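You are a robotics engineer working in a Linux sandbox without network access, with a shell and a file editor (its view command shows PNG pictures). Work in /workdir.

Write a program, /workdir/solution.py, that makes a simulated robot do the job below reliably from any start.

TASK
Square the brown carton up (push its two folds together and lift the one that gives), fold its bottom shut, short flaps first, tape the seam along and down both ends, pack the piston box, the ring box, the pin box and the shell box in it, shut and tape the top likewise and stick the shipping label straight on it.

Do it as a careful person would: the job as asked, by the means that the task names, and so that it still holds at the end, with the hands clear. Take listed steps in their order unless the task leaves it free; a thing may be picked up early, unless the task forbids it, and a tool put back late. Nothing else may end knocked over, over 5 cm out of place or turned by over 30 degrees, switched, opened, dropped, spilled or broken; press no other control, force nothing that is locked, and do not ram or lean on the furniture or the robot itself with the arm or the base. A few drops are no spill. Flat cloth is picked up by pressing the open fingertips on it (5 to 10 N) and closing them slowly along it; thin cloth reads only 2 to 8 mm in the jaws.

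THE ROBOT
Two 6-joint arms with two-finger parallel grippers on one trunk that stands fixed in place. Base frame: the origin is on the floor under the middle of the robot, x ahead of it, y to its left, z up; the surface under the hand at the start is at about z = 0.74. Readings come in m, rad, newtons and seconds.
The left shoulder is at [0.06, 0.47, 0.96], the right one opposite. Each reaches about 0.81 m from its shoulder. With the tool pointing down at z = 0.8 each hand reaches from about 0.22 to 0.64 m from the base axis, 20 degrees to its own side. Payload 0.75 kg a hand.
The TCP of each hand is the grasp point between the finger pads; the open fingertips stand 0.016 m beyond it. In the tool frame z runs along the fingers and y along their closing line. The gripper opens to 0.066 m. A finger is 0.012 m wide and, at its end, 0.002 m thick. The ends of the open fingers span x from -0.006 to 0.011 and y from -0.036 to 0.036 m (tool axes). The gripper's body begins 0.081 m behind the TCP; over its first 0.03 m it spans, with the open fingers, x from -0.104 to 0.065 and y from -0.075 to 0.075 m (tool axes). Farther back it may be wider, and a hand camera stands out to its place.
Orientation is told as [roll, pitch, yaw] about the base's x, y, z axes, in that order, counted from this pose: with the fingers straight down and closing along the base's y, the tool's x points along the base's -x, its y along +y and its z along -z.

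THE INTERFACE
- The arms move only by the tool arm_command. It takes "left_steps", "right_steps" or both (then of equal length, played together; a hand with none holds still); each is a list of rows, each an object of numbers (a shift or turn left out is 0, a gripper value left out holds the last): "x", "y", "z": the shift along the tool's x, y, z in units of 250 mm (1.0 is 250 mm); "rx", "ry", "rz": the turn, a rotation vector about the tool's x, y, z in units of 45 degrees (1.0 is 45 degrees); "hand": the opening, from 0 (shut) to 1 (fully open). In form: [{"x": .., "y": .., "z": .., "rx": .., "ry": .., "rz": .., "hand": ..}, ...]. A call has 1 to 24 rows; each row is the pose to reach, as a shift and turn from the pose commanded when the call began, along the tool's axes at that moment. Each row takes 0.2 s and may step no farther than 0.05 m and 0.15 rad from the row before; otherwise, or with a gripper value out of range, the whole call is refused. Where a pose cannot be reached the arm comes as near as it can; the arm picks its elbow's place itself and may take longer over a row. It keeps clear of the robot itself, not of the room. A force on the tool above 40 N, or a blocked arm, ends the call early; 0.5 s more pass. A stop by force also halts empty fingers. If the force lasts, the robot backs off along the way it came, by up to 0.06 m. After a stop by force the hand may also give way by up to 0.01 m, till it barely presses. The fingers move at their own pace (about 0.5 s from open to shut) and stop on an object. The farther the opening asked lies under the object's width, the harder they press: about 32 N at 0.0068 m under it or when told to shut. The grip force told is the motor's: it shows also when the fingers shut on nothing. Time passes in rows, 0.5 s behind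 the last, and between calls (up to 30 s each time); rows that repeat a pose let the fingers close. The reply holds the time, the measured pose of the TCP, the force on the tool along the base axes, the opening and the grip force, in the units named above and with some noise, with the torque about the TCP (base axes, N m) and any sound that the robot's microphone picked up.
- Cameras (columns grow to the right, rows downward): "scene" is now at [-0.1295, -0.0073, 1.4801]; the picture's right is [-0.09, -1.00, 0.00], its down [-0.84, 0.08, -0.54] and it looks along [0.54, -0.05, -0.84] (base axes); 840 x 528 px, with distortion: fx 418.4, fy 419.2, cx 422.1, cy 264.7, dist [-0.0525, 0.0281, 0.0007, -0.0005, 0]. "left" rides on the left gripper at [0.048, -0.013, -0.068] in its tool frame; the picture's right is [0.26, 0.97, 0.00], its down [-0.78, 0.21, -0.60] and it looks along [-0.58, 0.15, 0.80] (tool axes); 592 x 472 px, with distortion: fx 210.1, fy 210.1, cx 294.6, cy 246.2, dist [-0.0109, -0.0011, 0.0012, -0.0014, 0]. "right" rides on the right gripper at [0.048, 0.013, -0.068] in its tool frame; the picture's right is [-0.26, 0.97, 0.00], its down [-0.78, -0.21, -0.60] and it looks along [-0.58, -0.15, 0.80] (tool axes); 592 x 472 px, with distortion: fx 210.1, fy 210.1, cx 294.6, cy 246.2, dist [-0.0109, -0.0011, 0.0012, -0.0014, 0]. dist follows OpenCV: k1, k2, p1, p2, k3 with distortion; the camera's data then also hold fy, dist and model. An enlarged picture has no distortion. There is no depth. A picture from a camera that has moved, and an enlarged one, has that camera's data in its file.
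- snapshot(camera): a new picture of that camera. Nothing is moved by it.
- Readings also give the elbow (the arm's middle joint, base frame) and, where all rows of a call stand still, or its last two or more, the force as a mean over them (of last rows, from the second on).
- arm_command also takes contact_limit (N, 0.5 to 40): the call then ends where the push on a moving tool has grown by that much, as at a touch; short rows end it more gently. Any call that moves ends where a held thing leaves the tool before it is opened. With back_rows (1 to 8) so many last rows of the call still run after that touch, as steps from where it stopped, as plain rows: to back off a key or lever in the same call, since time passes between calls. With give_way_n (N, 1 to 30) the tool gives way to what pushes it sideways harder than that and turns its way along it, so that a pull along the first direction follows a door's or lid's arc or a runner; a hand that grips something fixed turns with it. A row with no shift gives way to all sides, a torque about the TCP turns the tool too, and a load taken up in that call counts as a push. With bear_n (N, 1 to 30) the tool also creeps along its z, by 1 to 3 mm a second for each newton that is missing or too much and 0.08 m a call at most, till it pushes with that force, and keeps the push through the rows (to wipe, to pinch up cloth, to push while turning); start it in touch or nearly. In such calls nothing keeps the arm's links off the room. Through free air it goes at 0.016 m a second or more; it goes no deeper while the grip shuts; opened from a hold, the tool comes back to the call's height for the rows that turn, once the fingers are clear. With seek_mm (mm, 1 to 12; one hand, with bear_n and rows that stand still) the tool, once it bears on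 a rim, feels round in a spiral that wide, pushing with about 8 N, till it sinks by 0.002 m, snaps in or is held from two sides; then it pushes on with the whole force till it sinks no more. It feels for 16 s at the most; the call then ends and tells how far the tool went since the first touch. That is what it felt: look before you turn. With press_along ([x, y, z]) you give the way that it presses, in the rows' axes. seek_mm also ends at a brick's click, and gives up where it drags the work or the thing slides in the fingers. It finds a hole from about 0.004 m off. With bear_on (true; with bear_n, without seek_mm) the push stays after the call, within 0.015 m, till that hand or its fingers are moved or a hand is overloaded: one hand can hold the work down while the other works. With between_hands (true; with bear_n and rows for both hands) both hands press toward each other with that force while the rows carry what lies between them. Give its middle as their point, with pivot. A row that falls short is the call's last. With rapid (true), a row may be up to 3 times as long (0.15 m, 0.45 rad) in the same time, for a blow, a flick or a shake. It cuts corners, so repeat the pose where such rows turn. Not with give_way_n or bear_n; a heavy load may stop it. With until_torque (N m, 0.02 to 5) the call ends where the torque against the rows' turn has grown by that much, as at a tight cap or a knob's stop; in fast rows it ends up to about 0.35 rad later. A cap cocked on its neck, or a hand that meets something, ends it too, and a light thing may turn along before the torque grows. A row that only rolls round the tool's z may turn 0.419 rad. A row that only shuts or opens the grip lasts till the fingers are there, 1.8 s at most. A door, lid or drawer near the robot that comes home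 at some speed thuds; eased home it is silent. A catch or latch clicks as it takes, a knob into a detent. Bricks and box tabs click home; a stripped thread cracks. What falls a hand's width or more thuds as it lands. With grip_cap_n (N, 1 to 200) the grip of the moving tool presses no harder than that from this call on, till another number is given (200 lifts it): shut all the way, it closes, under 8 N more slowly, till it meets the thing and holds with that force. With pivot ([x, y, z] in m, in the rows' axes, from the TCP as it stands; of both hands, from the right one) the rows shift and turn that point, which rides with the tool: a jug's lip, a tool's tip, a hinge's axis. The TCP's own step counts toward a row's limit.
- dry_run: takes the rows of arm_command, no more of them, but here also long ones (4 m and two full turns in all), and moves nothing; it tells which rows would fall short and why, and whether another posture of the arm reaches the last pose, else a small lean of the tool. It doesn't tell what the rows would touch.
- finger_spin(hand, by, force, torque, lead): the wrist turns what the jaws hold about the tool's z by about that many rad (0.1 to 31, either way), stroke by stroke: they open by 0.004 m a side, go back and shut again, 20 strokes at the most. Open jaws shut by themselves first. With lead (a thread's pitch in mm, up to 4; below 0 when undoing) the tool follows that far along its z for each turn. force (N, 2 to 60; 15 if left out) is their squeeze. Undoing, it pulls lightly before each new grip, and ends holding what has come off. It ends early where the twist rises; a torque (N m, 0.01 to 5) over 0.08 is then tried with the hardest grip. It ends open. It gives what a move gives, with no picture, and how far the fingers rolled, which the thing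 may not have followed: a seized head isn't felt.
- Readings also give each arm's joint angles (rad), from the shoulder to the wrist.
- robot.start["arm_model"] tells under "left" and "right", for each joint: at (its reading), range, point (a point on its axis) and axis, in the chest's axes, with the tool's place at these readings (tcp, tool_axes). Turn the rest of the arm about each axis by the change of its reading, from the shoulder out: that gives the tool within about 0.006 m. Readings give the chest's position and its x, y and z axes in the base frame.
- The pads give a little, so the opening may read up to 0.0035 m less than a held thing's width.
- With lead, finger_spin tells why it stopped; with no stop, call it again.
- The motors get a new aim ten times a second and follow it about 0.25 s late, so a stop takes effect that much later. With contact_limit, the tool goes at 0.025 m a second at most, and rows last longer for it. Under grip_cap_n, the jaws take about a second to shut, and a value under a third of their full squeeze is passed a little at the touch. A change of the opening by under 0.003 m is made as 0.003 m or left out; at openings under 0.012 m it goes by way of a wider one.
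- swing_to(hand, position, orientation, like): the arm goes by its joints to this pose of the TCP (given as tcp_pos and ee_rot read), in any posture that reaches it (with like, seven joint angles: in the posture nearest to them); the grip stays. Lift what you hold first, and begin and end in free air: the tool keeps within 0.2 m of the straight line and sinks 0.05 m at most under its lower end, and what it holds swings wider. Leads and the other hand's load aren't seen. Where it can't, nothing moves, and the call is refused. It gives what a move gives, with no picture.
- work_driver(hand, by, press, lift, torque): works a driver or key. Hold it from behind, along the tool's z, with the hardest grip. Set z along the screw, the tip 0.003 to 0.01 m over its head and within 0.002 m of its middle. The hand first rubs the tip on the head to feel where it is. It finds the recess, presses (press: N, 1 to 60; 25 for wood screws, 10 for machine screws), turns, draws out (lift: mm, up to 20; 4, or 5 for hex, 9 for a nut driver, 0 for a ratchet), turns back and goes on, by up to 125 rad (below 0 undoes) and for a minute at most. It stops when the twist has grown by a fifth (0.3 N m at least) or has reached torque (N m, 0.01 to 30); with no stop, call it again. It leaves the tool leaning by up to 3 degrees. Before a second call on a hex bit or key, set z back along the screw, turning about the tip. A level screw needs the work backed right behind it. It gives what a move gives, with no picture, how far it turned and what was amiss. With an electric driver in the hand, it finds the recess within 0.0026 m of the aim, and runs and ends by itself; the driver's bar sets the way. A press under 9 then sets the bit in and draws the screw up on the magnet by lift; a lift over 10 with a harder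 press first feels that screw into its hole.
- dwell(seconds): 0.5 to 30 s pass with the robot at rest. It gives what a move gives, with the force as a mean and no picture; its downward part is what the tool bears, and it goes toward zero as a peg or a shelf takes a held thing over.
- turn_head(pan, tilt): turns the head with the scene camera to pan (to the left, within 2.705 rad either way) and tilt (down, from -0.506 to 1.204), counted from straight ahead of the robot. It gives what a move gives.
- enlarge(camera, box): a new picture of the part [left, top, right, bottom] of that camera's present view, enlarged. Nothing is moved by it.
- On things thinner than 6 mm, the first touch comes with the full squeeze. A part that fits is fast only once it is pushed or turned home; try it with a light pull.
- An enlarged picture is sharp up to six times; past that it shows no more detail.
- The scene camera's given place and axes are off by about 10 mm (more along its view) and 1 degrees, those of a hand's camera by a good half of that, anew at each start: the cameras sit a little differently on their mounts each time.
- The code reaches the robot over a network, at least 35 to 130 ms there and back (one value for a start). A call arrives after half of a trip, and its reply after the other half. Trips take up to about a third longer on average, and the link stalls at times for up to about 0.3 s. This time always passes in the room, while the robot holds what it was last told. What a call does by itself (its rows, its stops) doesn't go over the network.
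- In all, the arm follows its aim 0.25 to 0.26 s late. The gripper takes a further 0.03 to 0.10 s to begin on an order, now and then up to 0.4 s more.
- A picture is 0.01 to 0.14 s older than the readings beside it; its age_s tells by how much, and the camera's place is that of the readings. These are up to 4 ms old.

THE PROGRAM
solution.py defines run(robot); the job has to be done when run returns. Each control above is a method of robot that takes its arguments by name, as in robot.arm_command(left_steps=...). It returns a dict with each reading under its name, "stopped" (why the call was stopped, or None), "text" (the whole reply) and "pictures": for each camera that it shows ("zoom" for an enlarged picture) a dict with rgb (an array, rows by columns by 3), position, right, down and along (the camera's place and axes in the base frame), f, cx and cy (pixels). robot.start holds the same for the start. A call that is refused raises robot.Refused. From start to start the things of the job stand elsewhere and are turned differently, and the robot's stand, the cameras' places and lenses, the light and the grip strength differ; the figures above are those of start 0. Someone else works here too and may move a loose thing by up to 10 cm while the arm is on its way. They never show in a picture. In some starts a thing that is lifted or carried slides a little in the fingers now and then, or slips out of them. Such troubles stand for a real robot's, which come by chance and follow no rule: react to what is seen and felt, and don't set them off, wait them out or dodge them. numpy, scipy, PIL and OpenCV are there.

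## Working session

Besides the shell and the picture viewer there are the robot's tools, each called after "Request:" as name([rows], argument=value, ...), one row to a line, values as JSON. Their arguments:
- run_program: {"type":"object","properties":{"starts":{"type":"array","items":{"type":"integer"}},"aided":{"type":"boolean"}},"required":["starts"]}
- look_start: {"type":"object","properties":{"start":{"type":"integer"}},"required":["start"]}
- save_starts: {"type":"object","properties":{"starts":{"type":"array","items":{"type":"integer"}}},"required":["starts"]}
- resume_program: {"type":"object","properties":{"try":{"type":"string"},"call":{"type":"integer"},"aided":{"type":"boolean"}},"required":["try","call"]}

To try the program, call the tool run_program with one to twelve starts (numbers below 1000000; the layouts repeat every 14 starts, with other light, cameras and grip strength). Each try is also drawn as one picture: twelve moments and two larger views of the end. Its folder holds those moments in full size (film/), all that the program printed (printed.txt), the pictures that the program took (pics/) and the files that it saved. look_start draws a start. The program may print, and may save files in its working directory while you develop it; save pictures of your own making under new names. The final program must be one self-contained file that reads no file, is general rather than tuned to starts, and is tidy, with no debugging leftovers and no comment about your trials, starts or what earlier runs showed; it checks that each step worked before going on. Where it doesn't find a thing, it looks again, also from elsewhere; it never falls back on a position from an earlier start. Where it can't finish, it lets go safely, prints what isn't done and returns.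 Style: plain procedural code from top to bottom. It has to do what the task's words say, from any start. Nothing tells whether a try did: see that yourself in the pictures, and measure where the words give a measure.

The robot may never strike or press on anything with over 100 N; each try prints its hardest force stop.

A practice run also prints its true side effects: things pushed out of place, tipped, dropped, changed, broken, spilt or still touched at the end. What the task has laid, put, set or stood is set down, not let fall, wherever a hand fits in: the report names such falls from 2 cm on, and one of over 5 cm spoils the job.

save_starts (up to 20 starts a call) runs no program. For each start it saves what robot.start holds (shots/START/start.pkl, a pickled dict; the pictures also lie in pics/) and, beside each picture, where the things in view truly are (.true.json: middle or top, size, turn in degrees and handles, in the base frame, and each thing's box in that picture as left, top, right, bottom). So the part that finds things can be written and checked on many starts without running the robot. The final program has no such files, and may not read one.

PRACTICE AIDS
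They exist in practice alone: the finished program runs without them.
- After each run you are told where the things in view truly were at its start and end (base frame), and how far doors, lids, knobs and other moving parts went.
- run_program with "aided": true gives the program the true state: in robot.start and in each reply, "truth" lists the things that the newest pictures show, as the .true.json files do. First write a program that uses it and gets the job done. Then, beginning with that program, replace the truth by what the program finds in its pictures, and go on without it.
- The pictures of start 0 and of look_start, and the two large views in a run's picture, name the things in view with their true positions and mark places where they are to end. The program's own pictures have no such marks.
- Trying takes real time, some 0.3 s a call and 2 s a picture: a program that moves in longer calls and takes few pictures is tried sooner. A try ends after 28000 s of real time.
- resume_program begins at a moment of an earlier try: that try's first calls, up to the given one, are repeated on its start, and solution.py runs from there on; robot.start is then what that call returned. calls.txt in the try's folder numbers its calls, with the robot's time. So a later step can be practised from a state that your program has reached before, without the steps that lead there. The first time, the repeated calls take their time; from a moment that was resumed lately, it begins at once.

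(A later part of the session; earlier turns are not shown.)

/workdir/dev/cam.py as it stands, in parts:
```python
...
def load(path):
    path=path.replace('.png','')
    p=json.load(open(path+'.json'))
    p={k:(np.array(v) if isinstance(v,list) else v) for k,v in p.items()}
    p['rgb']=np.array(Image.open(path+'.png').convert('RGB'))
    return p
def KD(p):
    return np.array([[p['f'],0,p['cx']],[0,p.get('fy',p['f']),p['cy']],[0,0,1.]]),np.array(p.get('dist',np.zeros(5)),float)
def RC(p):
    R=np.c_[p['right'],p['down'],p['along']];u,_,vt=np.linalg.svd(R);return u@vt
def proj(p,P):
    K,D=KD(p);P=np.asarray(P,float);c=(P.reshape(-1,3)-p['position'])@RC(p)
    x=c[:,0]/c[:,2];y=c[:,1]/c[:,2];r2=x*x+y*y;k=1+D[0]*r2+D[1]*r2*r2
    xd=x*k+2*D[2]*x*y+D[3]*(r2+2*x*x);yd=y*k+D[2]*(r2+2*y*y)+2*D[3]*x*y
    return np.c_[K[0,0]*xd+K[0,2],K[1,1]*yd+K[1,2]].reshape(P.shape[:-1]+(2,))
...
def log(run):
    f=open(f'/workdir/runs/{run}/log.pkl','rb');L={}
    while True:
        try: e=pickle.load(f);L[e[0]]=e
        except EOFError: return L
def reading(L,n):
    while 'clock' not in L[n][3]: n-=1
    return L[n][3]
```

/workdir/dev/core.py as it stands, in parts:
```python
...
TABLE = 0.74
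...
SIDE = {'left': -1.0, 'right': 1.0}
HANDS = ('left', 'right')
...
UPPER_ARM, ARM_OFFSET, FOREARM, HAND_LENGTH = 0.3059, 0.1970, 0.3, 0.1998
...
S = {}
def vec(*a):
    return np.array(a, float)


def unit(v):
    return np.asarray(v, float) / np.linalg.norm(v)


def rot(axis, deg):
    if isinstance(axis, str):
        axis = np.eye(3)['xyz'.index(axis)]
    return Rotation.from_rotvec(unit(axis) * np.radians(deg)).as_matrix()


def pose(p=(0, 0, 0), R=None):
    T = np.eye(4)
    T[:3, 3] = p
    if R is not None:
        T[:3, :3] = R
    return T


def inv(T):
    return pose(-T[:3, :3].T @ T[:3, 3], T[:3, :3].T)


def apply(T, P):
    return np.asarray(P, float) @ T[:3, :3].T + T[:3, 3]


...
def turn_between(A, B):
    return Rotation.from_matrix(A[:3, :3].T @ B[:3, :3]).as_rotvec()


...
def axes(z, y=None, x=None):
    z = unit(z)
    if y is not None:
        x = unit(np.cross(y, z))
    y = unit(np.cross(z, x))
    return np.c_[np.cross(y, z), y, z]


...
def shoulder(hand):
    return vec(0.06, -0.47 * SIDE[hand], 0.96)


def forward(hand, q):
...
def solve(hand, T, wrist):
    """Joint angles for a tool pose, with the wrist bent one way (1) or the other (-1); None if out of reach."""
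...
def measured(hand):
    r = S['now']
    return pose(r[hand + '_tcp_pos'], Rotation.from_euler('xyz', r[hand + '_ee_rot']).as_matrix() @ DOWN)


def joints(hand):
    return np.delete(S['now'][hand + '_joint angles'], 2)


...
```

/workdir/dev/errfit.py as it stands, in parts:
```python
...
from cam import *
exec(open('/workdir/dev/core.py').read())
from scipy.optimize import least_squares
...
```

```bash
cd /workdir; python3 - <<'E'
s=open('dev/core.py').read()
s=s.replace("return Rotation.from_rotvec(unit(axis) * np.radians(deg)).as_matrix()","return cv2.Rodrigues(unit(axis) * np.radians(deg))[0]")
open('dev/core.py','w').write(s)
E
cat > dev/v0.py <<'E'
import sys,glob,time; sys.path.insert(0,'/workdir/dev')
from cam import *
exec(open('/workdir/dev/core.py').read())
from scipy.optimize import least_squares
np.set_printoptions(precision=2, suppress=True, linewidth=200)
def nudge(v): return pose(v[:3], cv2.Rodrigues(np.array(v[3:6],float))[0])
def tints(rgb):
    """Red and blue against green, and brightness, as logarithms counted from the colour of the green mat."""
    c = np.log(cv2.GaussianBlur(rgb.astype(np.float32), (0, 0), 0.6) + 8)
    t = np.dstack([c[..., 0] - c[..., 1], c[..., 2] - c[..., 1], c[..., 1]])
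    mat = (np.abs(t[..., 0] + 0.17) < 0.09) & (np.abs(t[..., 1] + 0.1) < 0.12) & (t[..., 2] > 4.2)
    return t - (np.median(t[mat], axis=0) if mat.sum() > 500 else (-0.17, -0.1, 4.9))
def near(mask, n): return cv2.dilate(mask.astype(np.uint8), np.ones((2*n+1, 2*n+1), np.uint8)) > 0
def border(pic, n=3):
    t = tints(pic['rgb']); u, v, l = t.transpose(2,0,1)
    mat = (np.abs(u) < 0.08) & (np.abs(v) < 0.08) & (l > -0.55) & (l < 0.45)
    brown = (u > 0.28) & (u < 0.48) & (v < -0.1) & (v > -0.4) & (l > -0.7)
    f = np.maximum(u / 0.38, -l / 1.1) - 0.5
    ok = near(~near(~mat, 1), n+1) & near(~near(~brown, 1), n+2)
    pts = []
    for a, b, d in ((f[:, :-1], f[:, 1:], (1, 0)), (f[:-1], f[1:], (0, 1))):
        i, j = np.nonzero((a * b < 0) & ok[:a.shape[0], :a.shape[1]])
        pts.append(np.c_[j, i] + np.outer(a[i, j] / (a[i, j] - b[i, j]), d))
    pts = np.vstack(pts); pts = pts[np.random.default_rng(0).permutation(len(pts))[:300]]
    K, D = KD(pic); q = cv2.undistortPoints(pts.reshape(-1, 1, 2), K, D).reshape(-1, 2)
    r = np.c_[q, np.ones(len(q))]
    return r / np.linalg.norm(r, axis=1)[:, None], pts
CUBE = np.array([[i, j, k] for i in (0, 1) for j in (0, 1) for k in (0, 1)], float)
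def block(T, lo, hi): return apply(T, np.array(lo) + CUBE * (np.array(hi) - lo))
def carton(shear=2, g=np.zeros(6)):
    s = 0.15 * vec(np.cos(np.radians(shear)), np.sin(np.radians(shear)), 0); parts = []; t=0.0035+g[4]
    h = [vec(-0.105, 0, 0), vec(0.105, 0, 0), vec(0.105, 0, 0) + s, vec(-0.105, 0, 0) + s]
    for k in range(4):
        d = h[(k + 1) % 4] - h[k]; L = np.linalg.norm(d); W = pose(h[k], np.c_[d / L, np.cross((0, 0, 1), d / L), (0, 0, 1)])
        z = (0.0505, 0.047)[k % 2]; e = z + 0.076 + g[k % 2]; i = 0.004 + g[2 + k % 2]
        parts += [block(W, (-g[5], -t, -z), (L+g[5], 0, z)), block(W, (i, -t, -e), (L - i, 0, e))]
    return np.array(parts)
def lying(x, y, yaw): return pose((x, y, TABLE + 0.0035), rot('z', yaw) @ rot('x', 90))
def nearest_edges(rays, parts):
    """For each ray the two corners of the outline edge that lies nearest to it; parts are in the camera's frame."""
    A = axes(parts.mean((0, 1)), x=(1, 0, 0)); best = np.full(len(rays), np.inf); pair = np.zeros((len(rays), 2), int)
    for k, P in enumerate(parts):
        Q = P @ A; a = cv2.convexHull((Q[:, :2] / Q[:, 2:]).astype(np.float32), returnPoints=False)[:, 0]; b = np.roll(a, -1)
        n = np.cross(P[b], P[a]); d = rays @ (n / np.linalg.norm(n, axis=1)[:, None]).T
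        i = d.argmax(1); d = d.max(1); m = d < best
        best[m] = d[m]; pair[m] = 8 * k + np.c_[a, b][i[m]]
    return pair
def misses(rays, pair, corners):
    n = np.cross(corners[pair[:, 1]], corners[pair[:, 0]])
    return (n * rays).sum(1) / np.linalg.norm(n, axis=1)
def given(pic): return pose(pic['position'], RC(pic))
def grav(h,q):
    def e(q):
        T=forward(h,q); return 9.81*(2.0*UPPER_ARM*np.cos(q[1]+ARM_OFFSET)+1.66*FOREARM*np.cos(q[1]+q[2])+0.108*T[2,2])
    return (np.array([e(q+d) for d in 1e-4*np.eye(6)])-e(q))/1e-4
def dataset(run):
    L=log(run); V=[]; prev={}
    files=sorted(glob.glob(f'/workdir/runs/{run}/pics/*.png'))
    for n,(n_,name,args,r,aim) in L.items():
        if name=='snapshot' and args['camera']!='scene':
            h=args['camera']; S['now']=reading(L,n); V.append(dict(hand=h,q=joints(h),M=measured(h)))
    hp=[f for f in files if f.endswith(('left.png','right.png')) and '/000_' not in f]
    hp=[f for f in hp]
    out=[]
    for v in V:
        for f in hp:
            if f.endswith(v['hand']+'.png'):
                p=load(f)
                if np.linalg.norm(p['position']-apply(v['M'],(0.0476,0.0127*SIDE[v['hand']],-0.0675)))<0.002 and p['along']@v['M'][:3,2]>0.79: v['pic']=p; v['file']=f; out.append(v); break
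    for v in out:
        v['rays'],v['pts']=border(v['pic']); v['g']=grav(v['hand'],v['q']); v['mount']=inv(forward(v['hand'],v['q']))@given(v['pic'])
        v['way']=np.sign(v['q']-prev.get(v['hand'],v['q'])); prev[v['hand']]=v['q']
    Z=[dict(hand='scene',pic=load(f),file=f) for f in files if f.endswith('zoom.png')]
    for v in Z: v['rays'],v['pts']=border(v['pic'],5)
    t=[t for n in L if 'truth' in L[n][3] for t in L[n][3]['truth'] if t['name']=='brown carton'][0]
    return out,Z,t
E
cat > dev/v1.py <<'E'
exec(open('/workdir/dev/v0.py').read())
D=np.radians(1)
def solve_cal(V,t,free,x0=None,verbose=True,rounds=(30,15,8,4,2,1.5,1,1)):
    blocks=dict(c=[.05,.05,10],scene=[.01]*3+[D]*3,g=[.003]*6,bias=[.5]*3)
    for h in HANDS:
        blocks.update({h+'off':[1.3*D]*6,h+'mount':[.005]*3+[.6*D]*3,h+'flex':[.01,.1,.1,.4,.4,.01],h+'base':[.003]*3+[.3*D]*2+[1e-5],h+'dir':[.3*D]*6,h+'sgn':[.3*D]*6,h+'scale':[.01]*6,h+'cyc':[.3*D]*12})
    on={k:np.array(s) for k,s in blocks.items() if k.replace('left','').replace('right','') in free}
    def unpack(x):
        P={k:np.zeros(len(s)) for k,s in blocks.items()}; i=0
        for k,s in on.items(): P[k]=x[i:i+len(s)]*s; i+=len(s)
        return P
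    def cams(P):
        out=[]
        for v in V:
            h=v['hand']
            if h=='scene': out.append(given(v['pic'])@nudge(P['scene'])); continue
            q=v['q']; dq=P[h+'off']-D*(vec(0,0,0,.85,.85,0)+P[h+'flex'])*v['g']-P[h+'dir']*v['way']-P[h+'sgn']*np.tanh(v['g']/.05)+P[h+'scale']*q+P[h+'cyc'][:6]*np.sin(q)+P[h+'cyc'][6:]*np.cos(q)
            B=pose(shoulder(h))@nudge(P[h+'base'])@pose(-shoulder(h))
            out.append(B@forward(h,q+dq)@v['mount']@nudge(P[h+'mount']))
        return out
    def parts(P): return apply(lying(t['centre'][0]+P['c'][0],t['centre'][1]+P['c'][1],t['yaw']+P['c'][2]),carton(2,P['g']))
    x=np.zeros(sum(map(len,on.values())))
    for scale in rounds:
        P=unpack(x); W=parts(P); pairs=[nearest_edges(v['rays'],apply(inv(T),W)) for v,T in zip(V,cams(P))]
        def res(x):
            P=unpack(x); W=parts(P).reshape(-1,3)
            return [v['pic']['f']*misses(v['rays'],pr,apply(inv(T),W))-P['bias'][('left','right','scene').index(v['hand'])] for v,pr,T in zip(V,pairs,cams(P))]
        r=np.concatenate(res(x)); w=1/np.sqrt(1+(r/scale)**2)/max(3,scale*2)
        J=np.array([(np.concatenate(res(x+d))-r)*w/1e-3 for d in 1e-3*np.eye(len(x))]).T
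        x=x-np.linalg.solve(J.T@J+np.eye(len(x)),J.T@(r*w)+x)
    R=res(x); P=unpack(x)
    if verbose:
        print(free,'med px',[round(float(np.median(np.abs(np.concatenate([r for r,v in zip(R,V) if v['hand']==h])))),2) for h in ('left','right','scene')],'c',P['c']*(1000,1000,1),'g',P['g']*1000,'bias',P['bias'])
        for h in HANDS:
            print('   ',h[0],*['%s %s'%(k[len(h):],P[k]*({'mount':[1000]*3+[1/D]*3,'base':[1000]*3+[1/D]*3,'flex':1,'scale':100}.get(k[len(h):],1/D))) for k in on if k.startswith(h)])
    return P,R,cams(P),parts(P)
if __name__=='__main__':
  for run in sys.argv[1:]:
    V,Z,t=dataset(run); print(run,len(V),len(Z),[len(v['rays']) for v in V+Z][:10])
    for free in ('c scene off mount bias','c scene off mount bias g flex','c scene off mount bias g flex base','c scene off mount bias g flex base dir sgn'):
        t0=time.time(); P,R,C,W=solve_cal(V+Z,t,free.split(),rounds=(30,20,15,8,4,3,2,1.5,1,1))
    print('scene',P['scene']*([1000]*3+[1/D]*3),time.time()-t0)
E
python3 dev/v1.py 034_start6 034_start9
```

```text
034_start6 40 4 [300, 300, 300, 300, 300, 300, 300, 300, 300, 300]
['c', 'scene', 'off', 'mount', 'bias'] med px [0.34, 0.44, 0.15] c [ 0.68 -0.44 -0.23] g [0. 0. 0. 0. 0. 0.] bias [-0.95 -0.41  0.16]
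    l off [-0.43 -0.84  0.65  1.38 -0.48 -4.74] mount [-1.32  1.35 11.9  -0.29 -1.    0.62]
    r off [-0.56 -0.99  0.36  0.19  1.01  2.97] mount [ 4.72 -4.15 13.96 -0.48 -0.83  0.12]
['c', 'scene', 'off', 'mount', 'bias', 'g', 'flex'] med px [0.15, 0.14, 0.1] c [-1.92 -2.41 -0.3 ] g [ 0.49  0.03 -1.37 -1.39  0.45  1.09] bias [-0.07  0.1   0.06]
    l off [-0.15 -0.34  0.31  1.38 -0.49 -4.6 ] mount [-1.43  4.98  5.4  -0.39 -0.96  0.58] flex [ 0.    0.01 -0.   -0.86 -0.79  0.  ]
    r off [-0.46 -0.27  0.11  0.18  1.06  2.94] mount [ 2.69  0.7   5.09 -0.65 -0.55  0.33] flex [ 0.    0.02 -0.   -0.88 -0.86  0.  ]
['c', 'scene', 'off', 'mount', 'bias', 'g', 'flex', 'base'] med px [0.14, 0.13, 0.11] c [-1.42 -2.46 -0.2 ] g [ 0.51  0.06 -1.27 -1.34  0.47  1.01] bias [-0.08  0.11  0.06]
    l off [-0.22  0.44  0.18  1.39 -0.5  -4.57] mount [-1.46  4.74  5.62 -0.4  -0.95  0.57] flex [ 0.   -0.01 -0.04 -0.72 -0.65  0.  ] base [-0.73 -0.13  1.67 -0.19 -0.25  0.  ]
    r off [-0.38  0.19 -0.04  0.18  1.06  2.93] mount [ 2.57  0.5   5.21 -0.66 -0.53  0.34] flex [ 0.    0.01 -0.   -0.74 -0.77  0.  ] base [ 0.68 -0.66  0.82  0.14 -0.2  -0.  ]
['c', 'scene', 'off', 'mount', 'bias', 'g', 'flex', 'base', 'dir', 'sgn'] med px [0.14, 0.14, 0.11] c [-1.66 -2.31 -0.18] g [ 0.53  0.1  -1.3  -1.36  0.49  1.04] bias [-0.07  0.09  0.05]
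    l off [-0.21  0.36  0.24  1.39 -0.49 -4.54] mount [-1.5   4.94  5.28 -0.41 -0.94  0.57] flex [ 0.    0.   -0.04 -0.62 -0.67  0.  ] base [-0.69 -0.34  1.33 -0.24 -0.29  0.  ] dir [-0.    0.01  0.   -0.01 -0.01 -0.02] sgn [ 0.    0.02  0.01 -0.04  0.01 -0.  ]
    r off [-0.37  0.11 -0.07  0.18  1.04  2.91] mount [ 2.44  0.64  5.14 -0.65 -0.52  0.36] flex [ 0.    0.01  0.02 -0.76 -0.67  0.  ] base [ 0.68 -0.44  0.69  0.11 -0.18 -0.  ] dir [ 0.01 -0.    0.01  0.01  0.   -0.03] sgn [ 0.    0.01 -0.   -0.   -0.05  0.  ]
scene [-8.78 -0.37 -0.17  0.49  0.5   0.74] 11.941228151321411
034_start9 39 4 [300, 300, 300, 300, 300, 300, 300, 300, 300, 300]
['c', 'scene', 'off', 'mount', 'bias'] med px [0.4, 0.3, 0.17] c [ 4.84 -1.5  -1.19] g [0. 0. 0. 0. 0. 0.] bias [-0.39 -0.6   0.09]
    l off [ 1.   -0.35 -0.11 -2.46 -0.65 -1.43] mount [ 1.23 -6.96 13.53  0.1  -0.02  0.34]
    r off [-0.72 -0.72  0.22  0.55  0.46 -2.53] mount [-1.85 -5.22  9.92 -0.26  0.85 -0.14]
['c', 'scene', 'off', 'mount', 'bias', 'g', 'flex'] med px [0.16, 0.14, 0.11] c [ 2.26  0.08 -0.9 ] g [ 0.35 -0.17 -1.14 -1.4   0.4   0.92] bias [ 0.04 -0.14  0.03]
    l off [ 1.05 -0.06 -0.22 -2.49 -0.64 -1.23] mount [ 1.23 -3.13  7.06  0.05  0.01  0.32] flex [ 0.    0.04 -0.   -0.66 -0.69  0.  ]
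    r off [-0.5   0.08  0.04  0.56  0.5  -2.64] mount [-1.37 -1.4   4.29 -0.25  0.77 -0.16] flex [ 0.   -0.01 -0.04 -0.8  -0.76  0.  ]
['c', 'scene', 'off', 'mount', 'bias', 'g', 'flex', 'base'] med px [0.14, 0.12, 0.11] c [ 2.43 -0.51 -0.76] g [ 0.32 -0.06 -1.03 -1.31  0.22  0.8 ] bias [ 0.07 -0.13  0.04]
    l off [ 1.1   0.34 -0.22 -2.44 -0.64 -1.05] mount [ 0.97 -3.44  7.27  0.03  0.07  0.31] flex [ 0.    0.02 -0.03 -0.65 -0.67  0.  ] base [-0.55 -0.61  0.75  0.11 -0.28 -0.  ]
    r off [-0.52  0.06 -0.    0.53  0.5  -2.79] mount [-1.49 -1.2   4.04 -0.25  0.79 -0.17] flex [ 0.   -0.   -0.02 -0.72 -0.69  0.  ] base [ 0.78 -0.05 -0.06  0.16  0.03 -0.  ]
['c', 'scene', 'off', 'mount', 'bias', 'g', 'flex', 'base', 'dir', 'sgn'] med px [0.17, 0.12, 0.11] c [ 2.67 -0.23 -0.75] g [ 0.38  0.02 -1.15 -1.44  0.26  0.93] bias [ 0.04 -0.12  0.03]
    l off [ 1.03  0.38 -0.25 -2.43 -0.63 -1.13] mount [ 1.16 -3.03  6.81  0.05  0.05  0.3 ] flex [ 0.    0.01 -0.02 -0.54 -0.64  0.  ] base [-0.53 -1.    0.36  0.11 -0.29 -0.  ] dir [ 0.01 -0.01  0.03  0.03  0.02  0.06] sgn [-0.    0.02 -0.01 -0.05 -0.02 -0.  ]
    r off [-0.55  0.05 -0.13  0.56  0.5  -2.82] mount [-1.4  -1.11  3.93 -0.24  0.79 -0.17] flex [ 0.   -0.    0.01 -0.47 -0.54  0.  ] base [ 0.77  0.33  0.14  0.11  0.03 -0.  ] dir [-0.    0.01  0.03  0.   -0.   -0.  ] sgn [-0.    0.   -0.01 -0.14 -0.08 -0.  ]
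scene [-7.55 -3.21 -7.37  1.14 -0.44  0.44] 10.980114459991455
```

```bash
cd /workdir; cat > dev/v2.py <<'E'
exec(open('/workdir/dev/v1.py').read().split("if __name__")[0])
tiles=[]
for run in ('034_start6','034_start9','034_start5'):
    V,Z,t=dataset(run)
    P,R,C,W=solve_cal(V+Z,t,'c scene off mount bias g flex'.split(),rounds=(30,20,15,8,4,3,2,1.5,1,1))
    for h in HANDS:
        vs=[v for v in V if v['hand']==h]; ims=np.array([v['pic']['rgb'][...,1] for v in vs]).astype(float)
        im=np.dstack([np.percentile(ims,k,axis=0) for k in (90,90,90)]).astype(np.uint8)
        v=vs[0]; M=np.mean([v['mount'] for v in vs],axis=0)
        z=4; x0,y0=150,130; big=cv2.resize(im[y0:260,x0:440],None,fx=z,fy=z,interpolation=cv2.INTER_CUBIC)
        for T,c in ((M,(255,0,0)),(M@nudge(P[h+'mount']),(0,255,0))):
            p=dict(v['pic'],position=T[:3,3],right=T[:3,0],down=T[:3,1],along=T[:3,2])
            for u in proj(p,[[x,y,0.016] for x in (-0.006,0.006) for y in (-0.033,0.033)]): cv2.circle(big,(int((u[0]-x0+.5)*z),int((u[1]-y0+.5)*z)),3,c,-1)
        tiles.append(cv2.resize(big,None,fx=.62,fy=.62,interpolation=cv2.INTER_AREA))
Image.fromarray(np.vstack([np.hstack(tiles[i:i+2]) for i in (0,2,4)])).save('/workdir/m1.png')
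E
python3 dev/v2.py | tail -3
```

```text
['c', 'scene', 'off', 'mount', 'bias', 'g', 'flex'] med px [0.17, 0.19, 0.21] c [7.38 0.03 0.6 ] g [ 0.53 -0.05 -1.26 -1.27 -0.24  0.96] bias [-0.03 -0.29  0.17]
    l off [-0.41 -0.71  0.59  0.48 -1.87 -2.04] mount [ 6.9  -0.56 -6.49 -0.78 -0.24  0.24] flex [ 0.    0.03 -0.   -0.68 -0.57  0.  ]
    r off [ 2.04  0.25 -0.76 -4.37 -1.84  3.16] mount [ 1.2  -3.25 -2.33 -0.06  0.01  0.89] flex [ 0.   -0.    0.02 -0.35 -0.55  0.  ]
```

View /workdir/m1.png

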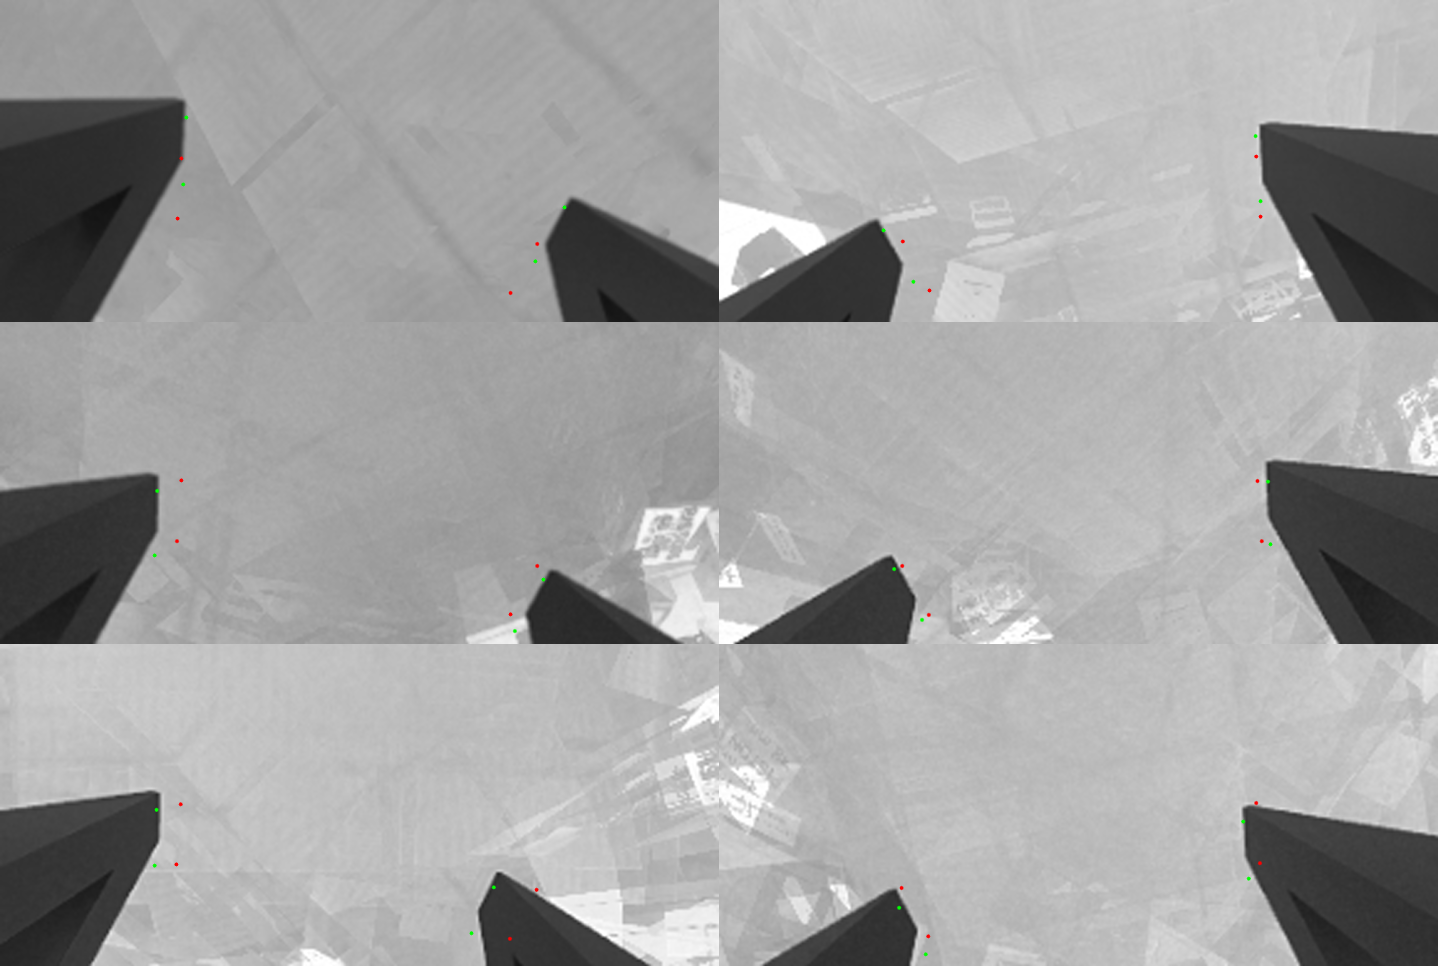

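```bash
cd /workdir
cat > dev/v2.py <<'E'
exec(open('/workdir/dev/v1.py').read().split("if __name__")[0].replace('vec(0,0,0,.85,.85,0)','vec(0,0.02,0,.15,.15,0)').replace("carton(2,P['g'])","carton(2,P['g']+vec(.45,0,-1.3,-1.35,.4,1)/1000)"))
for run in ('034_start6','034_start9','034_start5'):
    L=log(run); E=[]
    for n,(n_,name,args,r,aim) in L.items():
        if name=='dwell':
            S['now']=r; h=L[n+1][2]['camera']; E.append(np.r_[(measured(h)[:3,3]-aim[h][:3,3])*1000,np.degrees(np.linalg.norm(turn_between(measured(h),aim[h])))])
    print(run,'lag rms',np.sqrt((np.array(E)**2).mean(0)),'max',np.abs(E).max(0))
    V,Z,t=dataset(run); R_=(30,20,15,8,4,3,2,1.5,1,1,1,1)
    P0,R,C,W=solve_cal(V+Z,t,'c scene off mount bias'.split(),rounds=R_)
    print('  per view',[round(float(np.median(np.abs(r))),1) for r in R])
    rng=np.random.default_rng(0)
    for k in (6,8,10):
        for rep in range(2):
            sub=[v for h in HANDS for v in rng.permutation([v for v in V if v['hand']==h])[:k]]
            P,_,_,_=solve_cal(sub+Z[:1],t,'c scene off mount bias'.split(),rounds=R_,verbose=False)
            e=[(forward(v['hand'],v['q']+P[v['hand']+'off'])[:3,3]-forward(v['hand'],v['q']+P0[v['hand']+'off'])[:3,3]-np.r_[(P['c']-P0['c'])[:2],0])*1000 for v in V]
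            print('   ',k,'rel. tcp rms',np.sqrt((np.array(e)**2).mean(0)),'c',P['c']*(1000,1000,1))
E
python3 dev/v2.py
```

```text
034_start6 lag rms [1.32 1.14 1.8  0.31] max [5.17 3.73 4.18 0.58]
['c', 'scene', 'off', 'mount', 'bias'] med px [0.16, 0.16, 0.1] c [-1.68 -2.05 -0.31] g [0. 0. 0. 0. 0. 0.] bias [-0.2  -0.04  0.07]
    l off [-0.19 -0.54  0.4   1.38 -0.49 -4.62] mount [-1.43  4.42  6.27 -0.39 -0.97  0.59]
    r off [-0.46 -0.43  0.17  0.18  1.06  2.97] mount [ 3.03 -0.15  6.6  -0.63 -0.6   0.3 ]
  per view [0.2, 0.1, 0.3, 0.2, 0.2, 0.3, 0.2, 0.2, 0.3, 0.1, 0.1, 0.1, 0.1, 0.2, 0.2, 0.2, 3.1, 0.1, 0.1, 0.1, 0.2, 0.1, 0.2, 0.1, 0.1, 0.2, 0.1, 0.2, 0.2, 0.1, 0.1, 0.1, 0.2, 0.1, 0.2, 7.6, 0.3, 0.2, 0.1, 0.2, 0.1, 0.1, 0.1, 0.1]
    6 rel. tcp rms [0.75 0.75 0.51] c [-2.65 -1.82  0.06]
    6 rel. tcp rms [0.74 0.83 0.44] c [-2.82 -3.61 -0.07]
    8 rel. tcp rms [0.06 0.32 0.35] c [-1.67 -1.89 -0.27]
    8 rel. tcp rms [0.37 0.42 0.15] c [-2.87 -2.49 -0.23]
    10 rel. tcp rms [0.19 0.22 0.31] c [-1.92 -2.34 -0.23]
    10 rel. tcp rms [0.33 0.23 0.45] c [-2.29 -2.03 -0.29]
034_start9 lag rms [0.86 0.89 2.56 0.43] max [2.4  2.65 8.48 1.31]
['c', 'scene', 'off', 'mount', 'bias'] med px [0.18, 0.14, 0.13] c [ 2.19 -0.79 -0.95] g [0. 0. 0. 0. 0. 0.] bias [-0.02 -0.12  0.02]
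    l off [ 1.12  0.12 -0.29 -2.48 -0.64 -1.22] mount [ 1.29 -3.15  7.25  0.06  0.    0.3 ]
    r off [-0.53 -0.36 -0.01  0.55  0.5  -2.63] mount [-1.41 -1.47  4.09 -0.27  0.77 -0.15]
  per view [0.2, 0.2, 0.2, 0.2, 0.1, 0.1, 0.2, 0.1, 0.1, 0.2, 0.1, 4.1, 0.2, 0.3, 0.2, 0.1, 0.2, 0.1, 0.2, 0.5, 0.3, 0.2, 0.1, 0.2, 0.2, 0.2, 0.2, 0.1, 0.1, 0.1, 0.1, 0.2, 0.2, 0.1, 0.2, 0.1, 0.1, 0.1, 0.1, 0.1, 0.1, 0.1, 0.2]
    6 rel. tcp rms [0.23 0.14 0.32] c [ 2.06 -0.47 -0.84]
    6 rel. tcp rms [0.94 1.36 0.97] c [ 2.52 -2.75 -0.89]
    8 rel. tcp rms [0.1  0.08 0.21] c [ 2.14 -1.05 -0.99]
    8 rel. tcp rms [0.28 0.49 0.42] c [ 1.98  0.06 -0.86]
    10 rel. tcp rms [0.12 0.26 0.24] c [ 1.98 -1.13 -0.99]
    10 rel. tcp rms [0.17 0.14 0.2 ] c [ 1.89 -1.14 -0.97]
034_start5 lag rms [0.85 0.52 1.54 0.29] max [2.54 0.96 3.45 0.51]
['c', 'scene', 'off', 'mount', 'bias'] med px [0.18, 0.22, 0.21] c [ 7.65 -0.22  0.65] g [0. 0. 0. 0. 0. 0.] bias [-0.09 -0.1   0.16]
    l off [-0.44 -0.62  0.56  0.51 -1.87 -2.04] mount [ 7.14 -0.77 -6.67 -0.83 -0.27  0.22]
    r off [ 2.    0.41 -0.84 -4.39 -1.84  3.1 ] mount [ 0.9  -1.99 -4.44 -0.09  0.07  0.87]
  per view [0.2, 0.2, 0.3, 0.2, 0.1, 0.1, 0.1, 0.3, 0.2, 0.2, 0.2, 0.2, 0.2, 0.1, 0.1, 0.3, 0.2, 1.3, 0.2, 0.2, 0.2, 0.3, 0.3, 0.2, 0.3, 0.2, 0.2, 0.2, 0.3, 0.4, 0.2, 0.2, 0.1, 0.1, 0.2, 0.3, 0.2, 0.2, 0.4, 0.2, 0.2, 0.2, 0.2]
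    6 rel. tcp rms [0.35 0.23 0.74] c [ 7.42 -1.12  0.73]
    6 rel. tcp rms [0.49 0.15 0.23] c [ 6.96 -0.09  0.69]
    8 rel. tcp rms [0.42 0.82 0.88] c [ 7.49 -1.47  0.76]
    8 rel. tcp rms [0.56 0.2  0.63] c [ 7.91 -0.04  0.59]
    10 rel. tcp rms [0.3  0.42 0.52] c [ 8.17 -0.93  0.67]
    10 rel. tcp rms [0.27 0.31 0.39] c [ 7.94 -0.1   0.83]
```

```bash
cd /workdir; cat > dev/v2.py <<'E'
exec(open('/workdir/dev/v1.py').read().split("if __name__")[0].replace('vec(0,0,0,.85,.85,0)','vec(0,0.02,0,.15,.15,0)').replace("carton(2,P['g'])","carton(2,P['g']+vec(.45,0,-1.3,-1.35,.4,1)/1000)"))
for run in ('034_start5',):
    V,Z,t=dataset(run); R_=(30,20,15,8,4,3,2,1.5,1,1,1,1)
    for f in ('base','base flex','base flex g','scale cyc flex'):
        P0,R,C,W=solve_cal(V+Z,t,('c scene off mount bias '+f).split(),rounds=R_); print(P0['scene']*([1000]*3+[1/D]*3))
    v=Z[0]; im=v['pic']['rgb'].copy(); r=R[len(V)]
    for p,e in zip(v['pts'],r): cv2.circle(im,tuple(np.round(p).astype(int).tolist()),2,(255,0,0) if e>0.5 else (0,0,255) if e<-0.5 else (0,255,0),-1)
    Image.fromarray(im).save('m1.png')
E
python3 dev/v2.py
```

```text
['c', 'scene', 'off', 'mount', 'bias', 'base'] med px [0.15, 0.17, 0.2] c [ 6.41 -0.58  0.54] g [0. 0. 0. 0. 0. 0.] bias [-0.21 -0.27  0.16]
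    l off [-0.23 -0.19  0.38  0.52 -1.87 -1.93] mount [ 7.19 -0.39 -6.95 -0.81 -0.27  0.19] base [ 0.42  0.28  1.25 -0.02 -0.25  0.  ]
    r off [ 1.77 -0.34 -0.52 -4.41 -1.84  2.99] mount [ 0.98 -2.66 -3.44 -0.09  0.05  0.88] base [-1.65  0.76 -1.35 -0.03  0.37  0.  ]
[11.62  0.08 19.54 -0.23 -0.63  0.14]
['c', 'scene', 'off', 'mount', 'bias', 'base', 'flex'] med px [0.15, 0.16, 0.2] c [ 6.43 -0.92  0.5 ] g [0. 0. 0. 0. 0. 0.] bias [-0.14 -0.27  0.16]
    l off [-0.21 -0.1   0.25  0.52 -1.87 -1.94] mount [ 7.15  0.02 -7.47 -0.8  -0.26  0.21] flex [ 0.   -0.01  0.01 -0.16 -0.12  0.  ] base [ 0.38  0.27  1.12  0.08 -0.18  0.  ]
    r off [ 1.74 -0.28 -0.73 -4.42 -1.84  2.99] mount [ 0.99 -2.53 -3.61 -0.09  0.04  0.88] flex [ 0.   -0.01  0.06  0.04 -0.07  0.  ] base [-1.62  0.77 -1.61  0.01  0.36  0.  ]
[11.68  0.02 19.61 -0.23 -0.6   0.17]
['c', 'scene', 'off', 'mount', 'bias', 'base', 'flex', 'g'] med px [0.14, 0.15, 0.2] c [ 5.97 -1.06  0.5 ] g [ 0.22  0.41 -0.12 -0.14 -0.54  0.12] bias [-0.17 -0.28  0.17]
    l off [-0.2  -0.12  0.28  0.51 -1.87 -1.92] mount [ 6.94 -0.25 -6.82 -0.77 -0.24  0.22] flex [ 0.   -0.02  0.01 -0.06 -0.03  0.  ] base [ 0.28  0.25  1.76  0.09 -0.12  0.  ]
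    r off [ 1.74 -0.33 -0.71 -4.42 -1.84  3.01] mount [ 1.13 -2.6  -3.51 -0.08  0.02  0.87] flex [ 0.   -0.01  0.06  0.11 -0.02  0.  ] base [-1.68  0.76 -1.11 -0.02  0.42  0.  ]
[11.26 -3.22 18.73 -0.44 -0.58  0.16]
['c', 'scene', 'off', 'mount', 'bias', 'scale', 'cyc', 'flex'] med px [0.15, 0.15, 0.2] c [7.53 0.41 0.63] g [0. 0. 0. 0. 0. 0.] bias [ 0.02 -0.24  0.16]
    l off [-0.36 -0.05  0.09  0.5  -1.87 -2.07] mount [ 6.98  1.12 -9.22 -0.82 -0.26  0.25] flex [ 0.   -0.    0.02 -0.2  -0.06  0.  ] scale [-0.21 -0.1   0.04  0.01  0.06 -0.08] cyc [ 0.02 -0.04 -0.04 -0.04  0.05  0.11  0.04 -0.03 -0.03  0.01 -0.03 -0.04]
    r off [ 1.92  0.45 -0.66 -4.37 -1.83  3.16] mount [ 1.01 -1.79 -4.3  -0.05  0.02  0.92] flex [ 0.    0.01 -0.02  0.14 -0.    0.  ] scale [-0.25 -0.55 -0.22  0.03 -0.04 -0.07] cyc [ 0.07 -0.06  0.06 -0.1  -0.03  0.13  0.26  0.1   0.03  0.01 -0.02  0.06]
[11.4  -0.58 20.18 -0.23 -0.69  0.07]
```

View /workdir/m1.png

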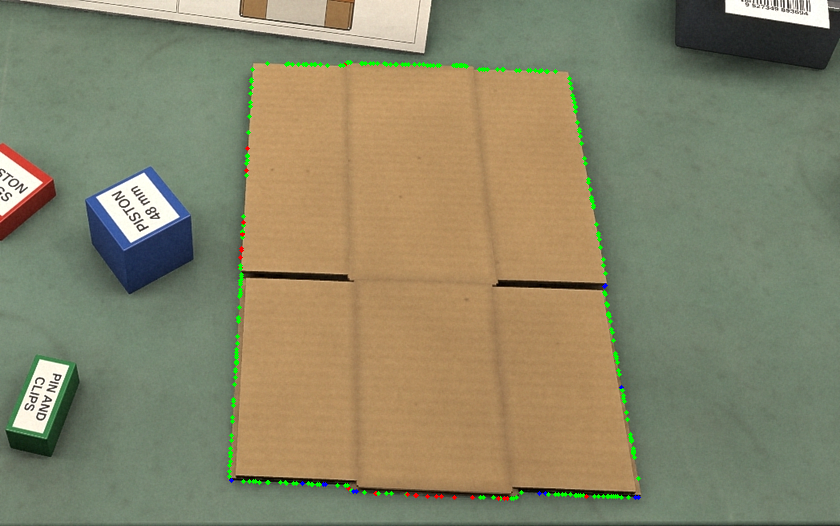

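```bash
cd /workdir; cat > dev/layouts.py <<'E'
import json,glob,pickle,numpy as np,cv2,os
def truth(s):
    d={}
    for f in glob.glob(f'/workdir/shots/{s}/pics/*.true.json'):
        T=json.load(open(f)); T=T if isinstance(T,list) else T['things']
        d.update({t['name']:t for t in T})
    return d
if __name__=='__main__':
    tiles=[]
    for s in range(14):
        d=truth(s); im=np.full((260,480,3),255,np.uint8); k=360
        def px(p): return np.c_[(0.6-p[:,1])*k,(0.85-p[:,0])*k].round().astype(np.int32)
        def rect(c,yaw,x0,x1,y0,y1,col,w=-1):
            a=np.radians(yaw); R=np.array([[np.cos(a),-np.sin(a)],[np.sin(a),np.cos(a)]]); P=px(np.array([[x0,y0],[x1,y0],[x1,y1],[x0,y1]])@R.T+c[:2])
            cv2.fillPoly(im,[P],col) if w<0 else cv2.polylines(im,[P],True,col,w)
        for y in np.arange(-.6,.61,.1): cv2.polylines(im,[px(np.array([[.1,y],[.85,y]]))],False,(225,225,225) if abs(y)>.01 else (150,150,150))
        for x in np.arange(.2,.81,.1): cv2.polylines(im,[px(np.array([[x,-.8],[x,.6]]))],False,(225,225,225))
        c=d['brown carton']; rect(c['centre'],c['yaw'],-.105,.255,-.127,.127,(200,160,110))
        rect(np.array([.34,-.08]),-38,-.105,.105,-.075,.075,(0,0,0),1); rect(np.array([.34,-.08]),-38,.12,.3,-.03,.03,(255,120,0),1)
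        for n,col in (('piston',(0,0,255)),('ring',(255,0,0)),('pin',(0,150,0)),('shell',(230,200,0))):
            t=d.get(n+' box')
            if t: rect(t['centre'],t['yaw'],-t['size'][0]/2,t['size'][0]/2,-t['size'][1]/2,t['size'][1]/2,col)
        t=d.get('shipping label')
        if t: rect(t['centre'],t['yaw'],-.06,.06,-.033,.085,(60,60,60)); rect(t['centre'],t['yaw'],-.038,.038,-.057,.057,(255,0,255),1)
        g=d.get('red tape gun')
        if g: rect(g['handles'][0],g['yaw'],-.06,.247,-.01,.01,(255,0,0)); rect(g['handles'][0],g['yaw'],.07,.18,-.03,.08,(255,120,0))
        cv2.putText(im,str(s),(5,20),0,.7,(0,0,0),2); im[-1]=0; im[:,-1]=0; tiles.append(im)
        print(s,c['centre'][:2],c['yaw'],'label',t and (t['centre'][:2],t['yaw']),'gun',g and g['handles'][0][:2])
    tiles.append(np.zeros_like(im))
    cv2.imwrite('/workdir/m1.png',np.vstack([np.hstack(tiles[i:i+3]) for i in range(0,15,3)])[...,::-1])
E
python3 dev/layouts.py
```

```text
Traceback (most recent call last):
  File "/workdir/dev/layouts.py", line 18, in <module>
    c=d['brown carton']; rect(c['centre'],c['yaw'],-.105,.255,-.127,.127,(200,160,110))
      ~^^^^^^^^^^^^^^^^
KeyError: 'brown carton'
```

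View /workdir/m1.png

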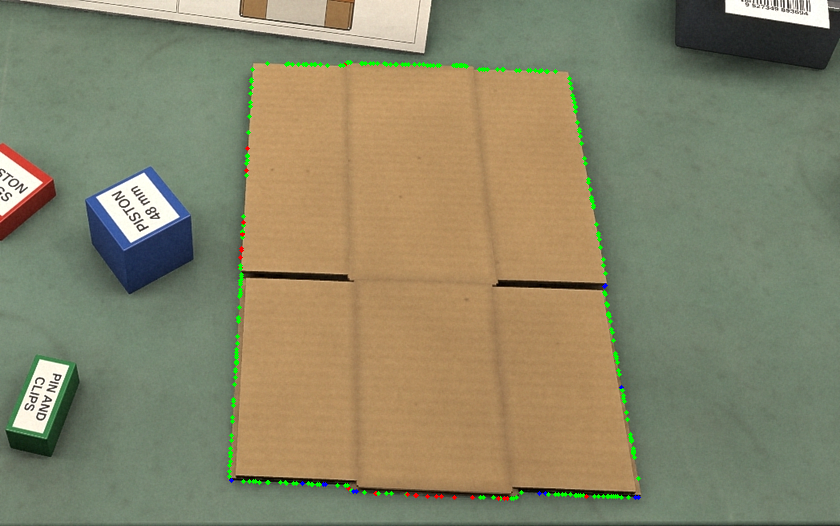

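```bash
cd /workdir; python3 - <<'E'
s=open('dev/layouts.py').read()
s=s.replace("    return d\n","""    if 'brown carton' not in d:
        t=d['brown carton inside']; a=np.radians(t['yaw']); d['brown carton']=dict(centre=[round(t['top'][0]-.045*np.sin(a),3),round(t['top'][1]+.045*np.cos(a),3),.742],yaw=t['yaw'])
    return d
""")
open('dev/layouts.py','w').write(s)
E
python3 dev/layouts.py
```

```text
0 [np.float64(0.443), np.float64(-0.022)] -109.0 label ([0.722, -0.371], -67.0) gun None
1 [0.426, -0.011] -74.0 label ([0.625, -0.335], -85.0) gun [0.34, -0.469]
2 [0.452, -0.059] -87.0 label ([0.696, -0.315], -117.0) gun None
3 [0.331, -0.148] -105.0 label ([0.586, -0.512], -116.0) gun [0.24, -0.669]
4 [np.float64(0.428), np.float64(-0.101)] -78.0 label ([0.711, -0.368], -115.0) gun None
5 [0.355, -0.126] -3.0 label ([0.649, -0.426], -104.0) gun [0.34, -0.569]
6 [0.415, 0.035] -90.0 label ([0.615, -0.31], -90.0) gun None
7 [0.416, 0.003] -96.0 label ([0.714, -0.285], -88.0) gun [0.34, -0.469]
8 [0.416, -0.106] -83.0 label ([0.611, -0.372], -108.0) gun [0.34, -0.569]
9 [0.449, 0.121] -97.0 label ([0.717, -0.242], -63.0) gun [0.34, -0.419]
10 [0.404, 0.024] -71.0 label ([0.639, -0.248], -109.0) gun None
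11 [0.443, 0.142] -83.0 label ([0.686, -0.21], -91.0) gun [0.39, -0.369]
12 [0.461, 0.123] -72.0 label ([0.672, -0.2], -76.0) gun None
13 [0.415, 0.085] -90.0 label ([0.615, -0.26], -90.0) gun [0.34, -0.419]
```

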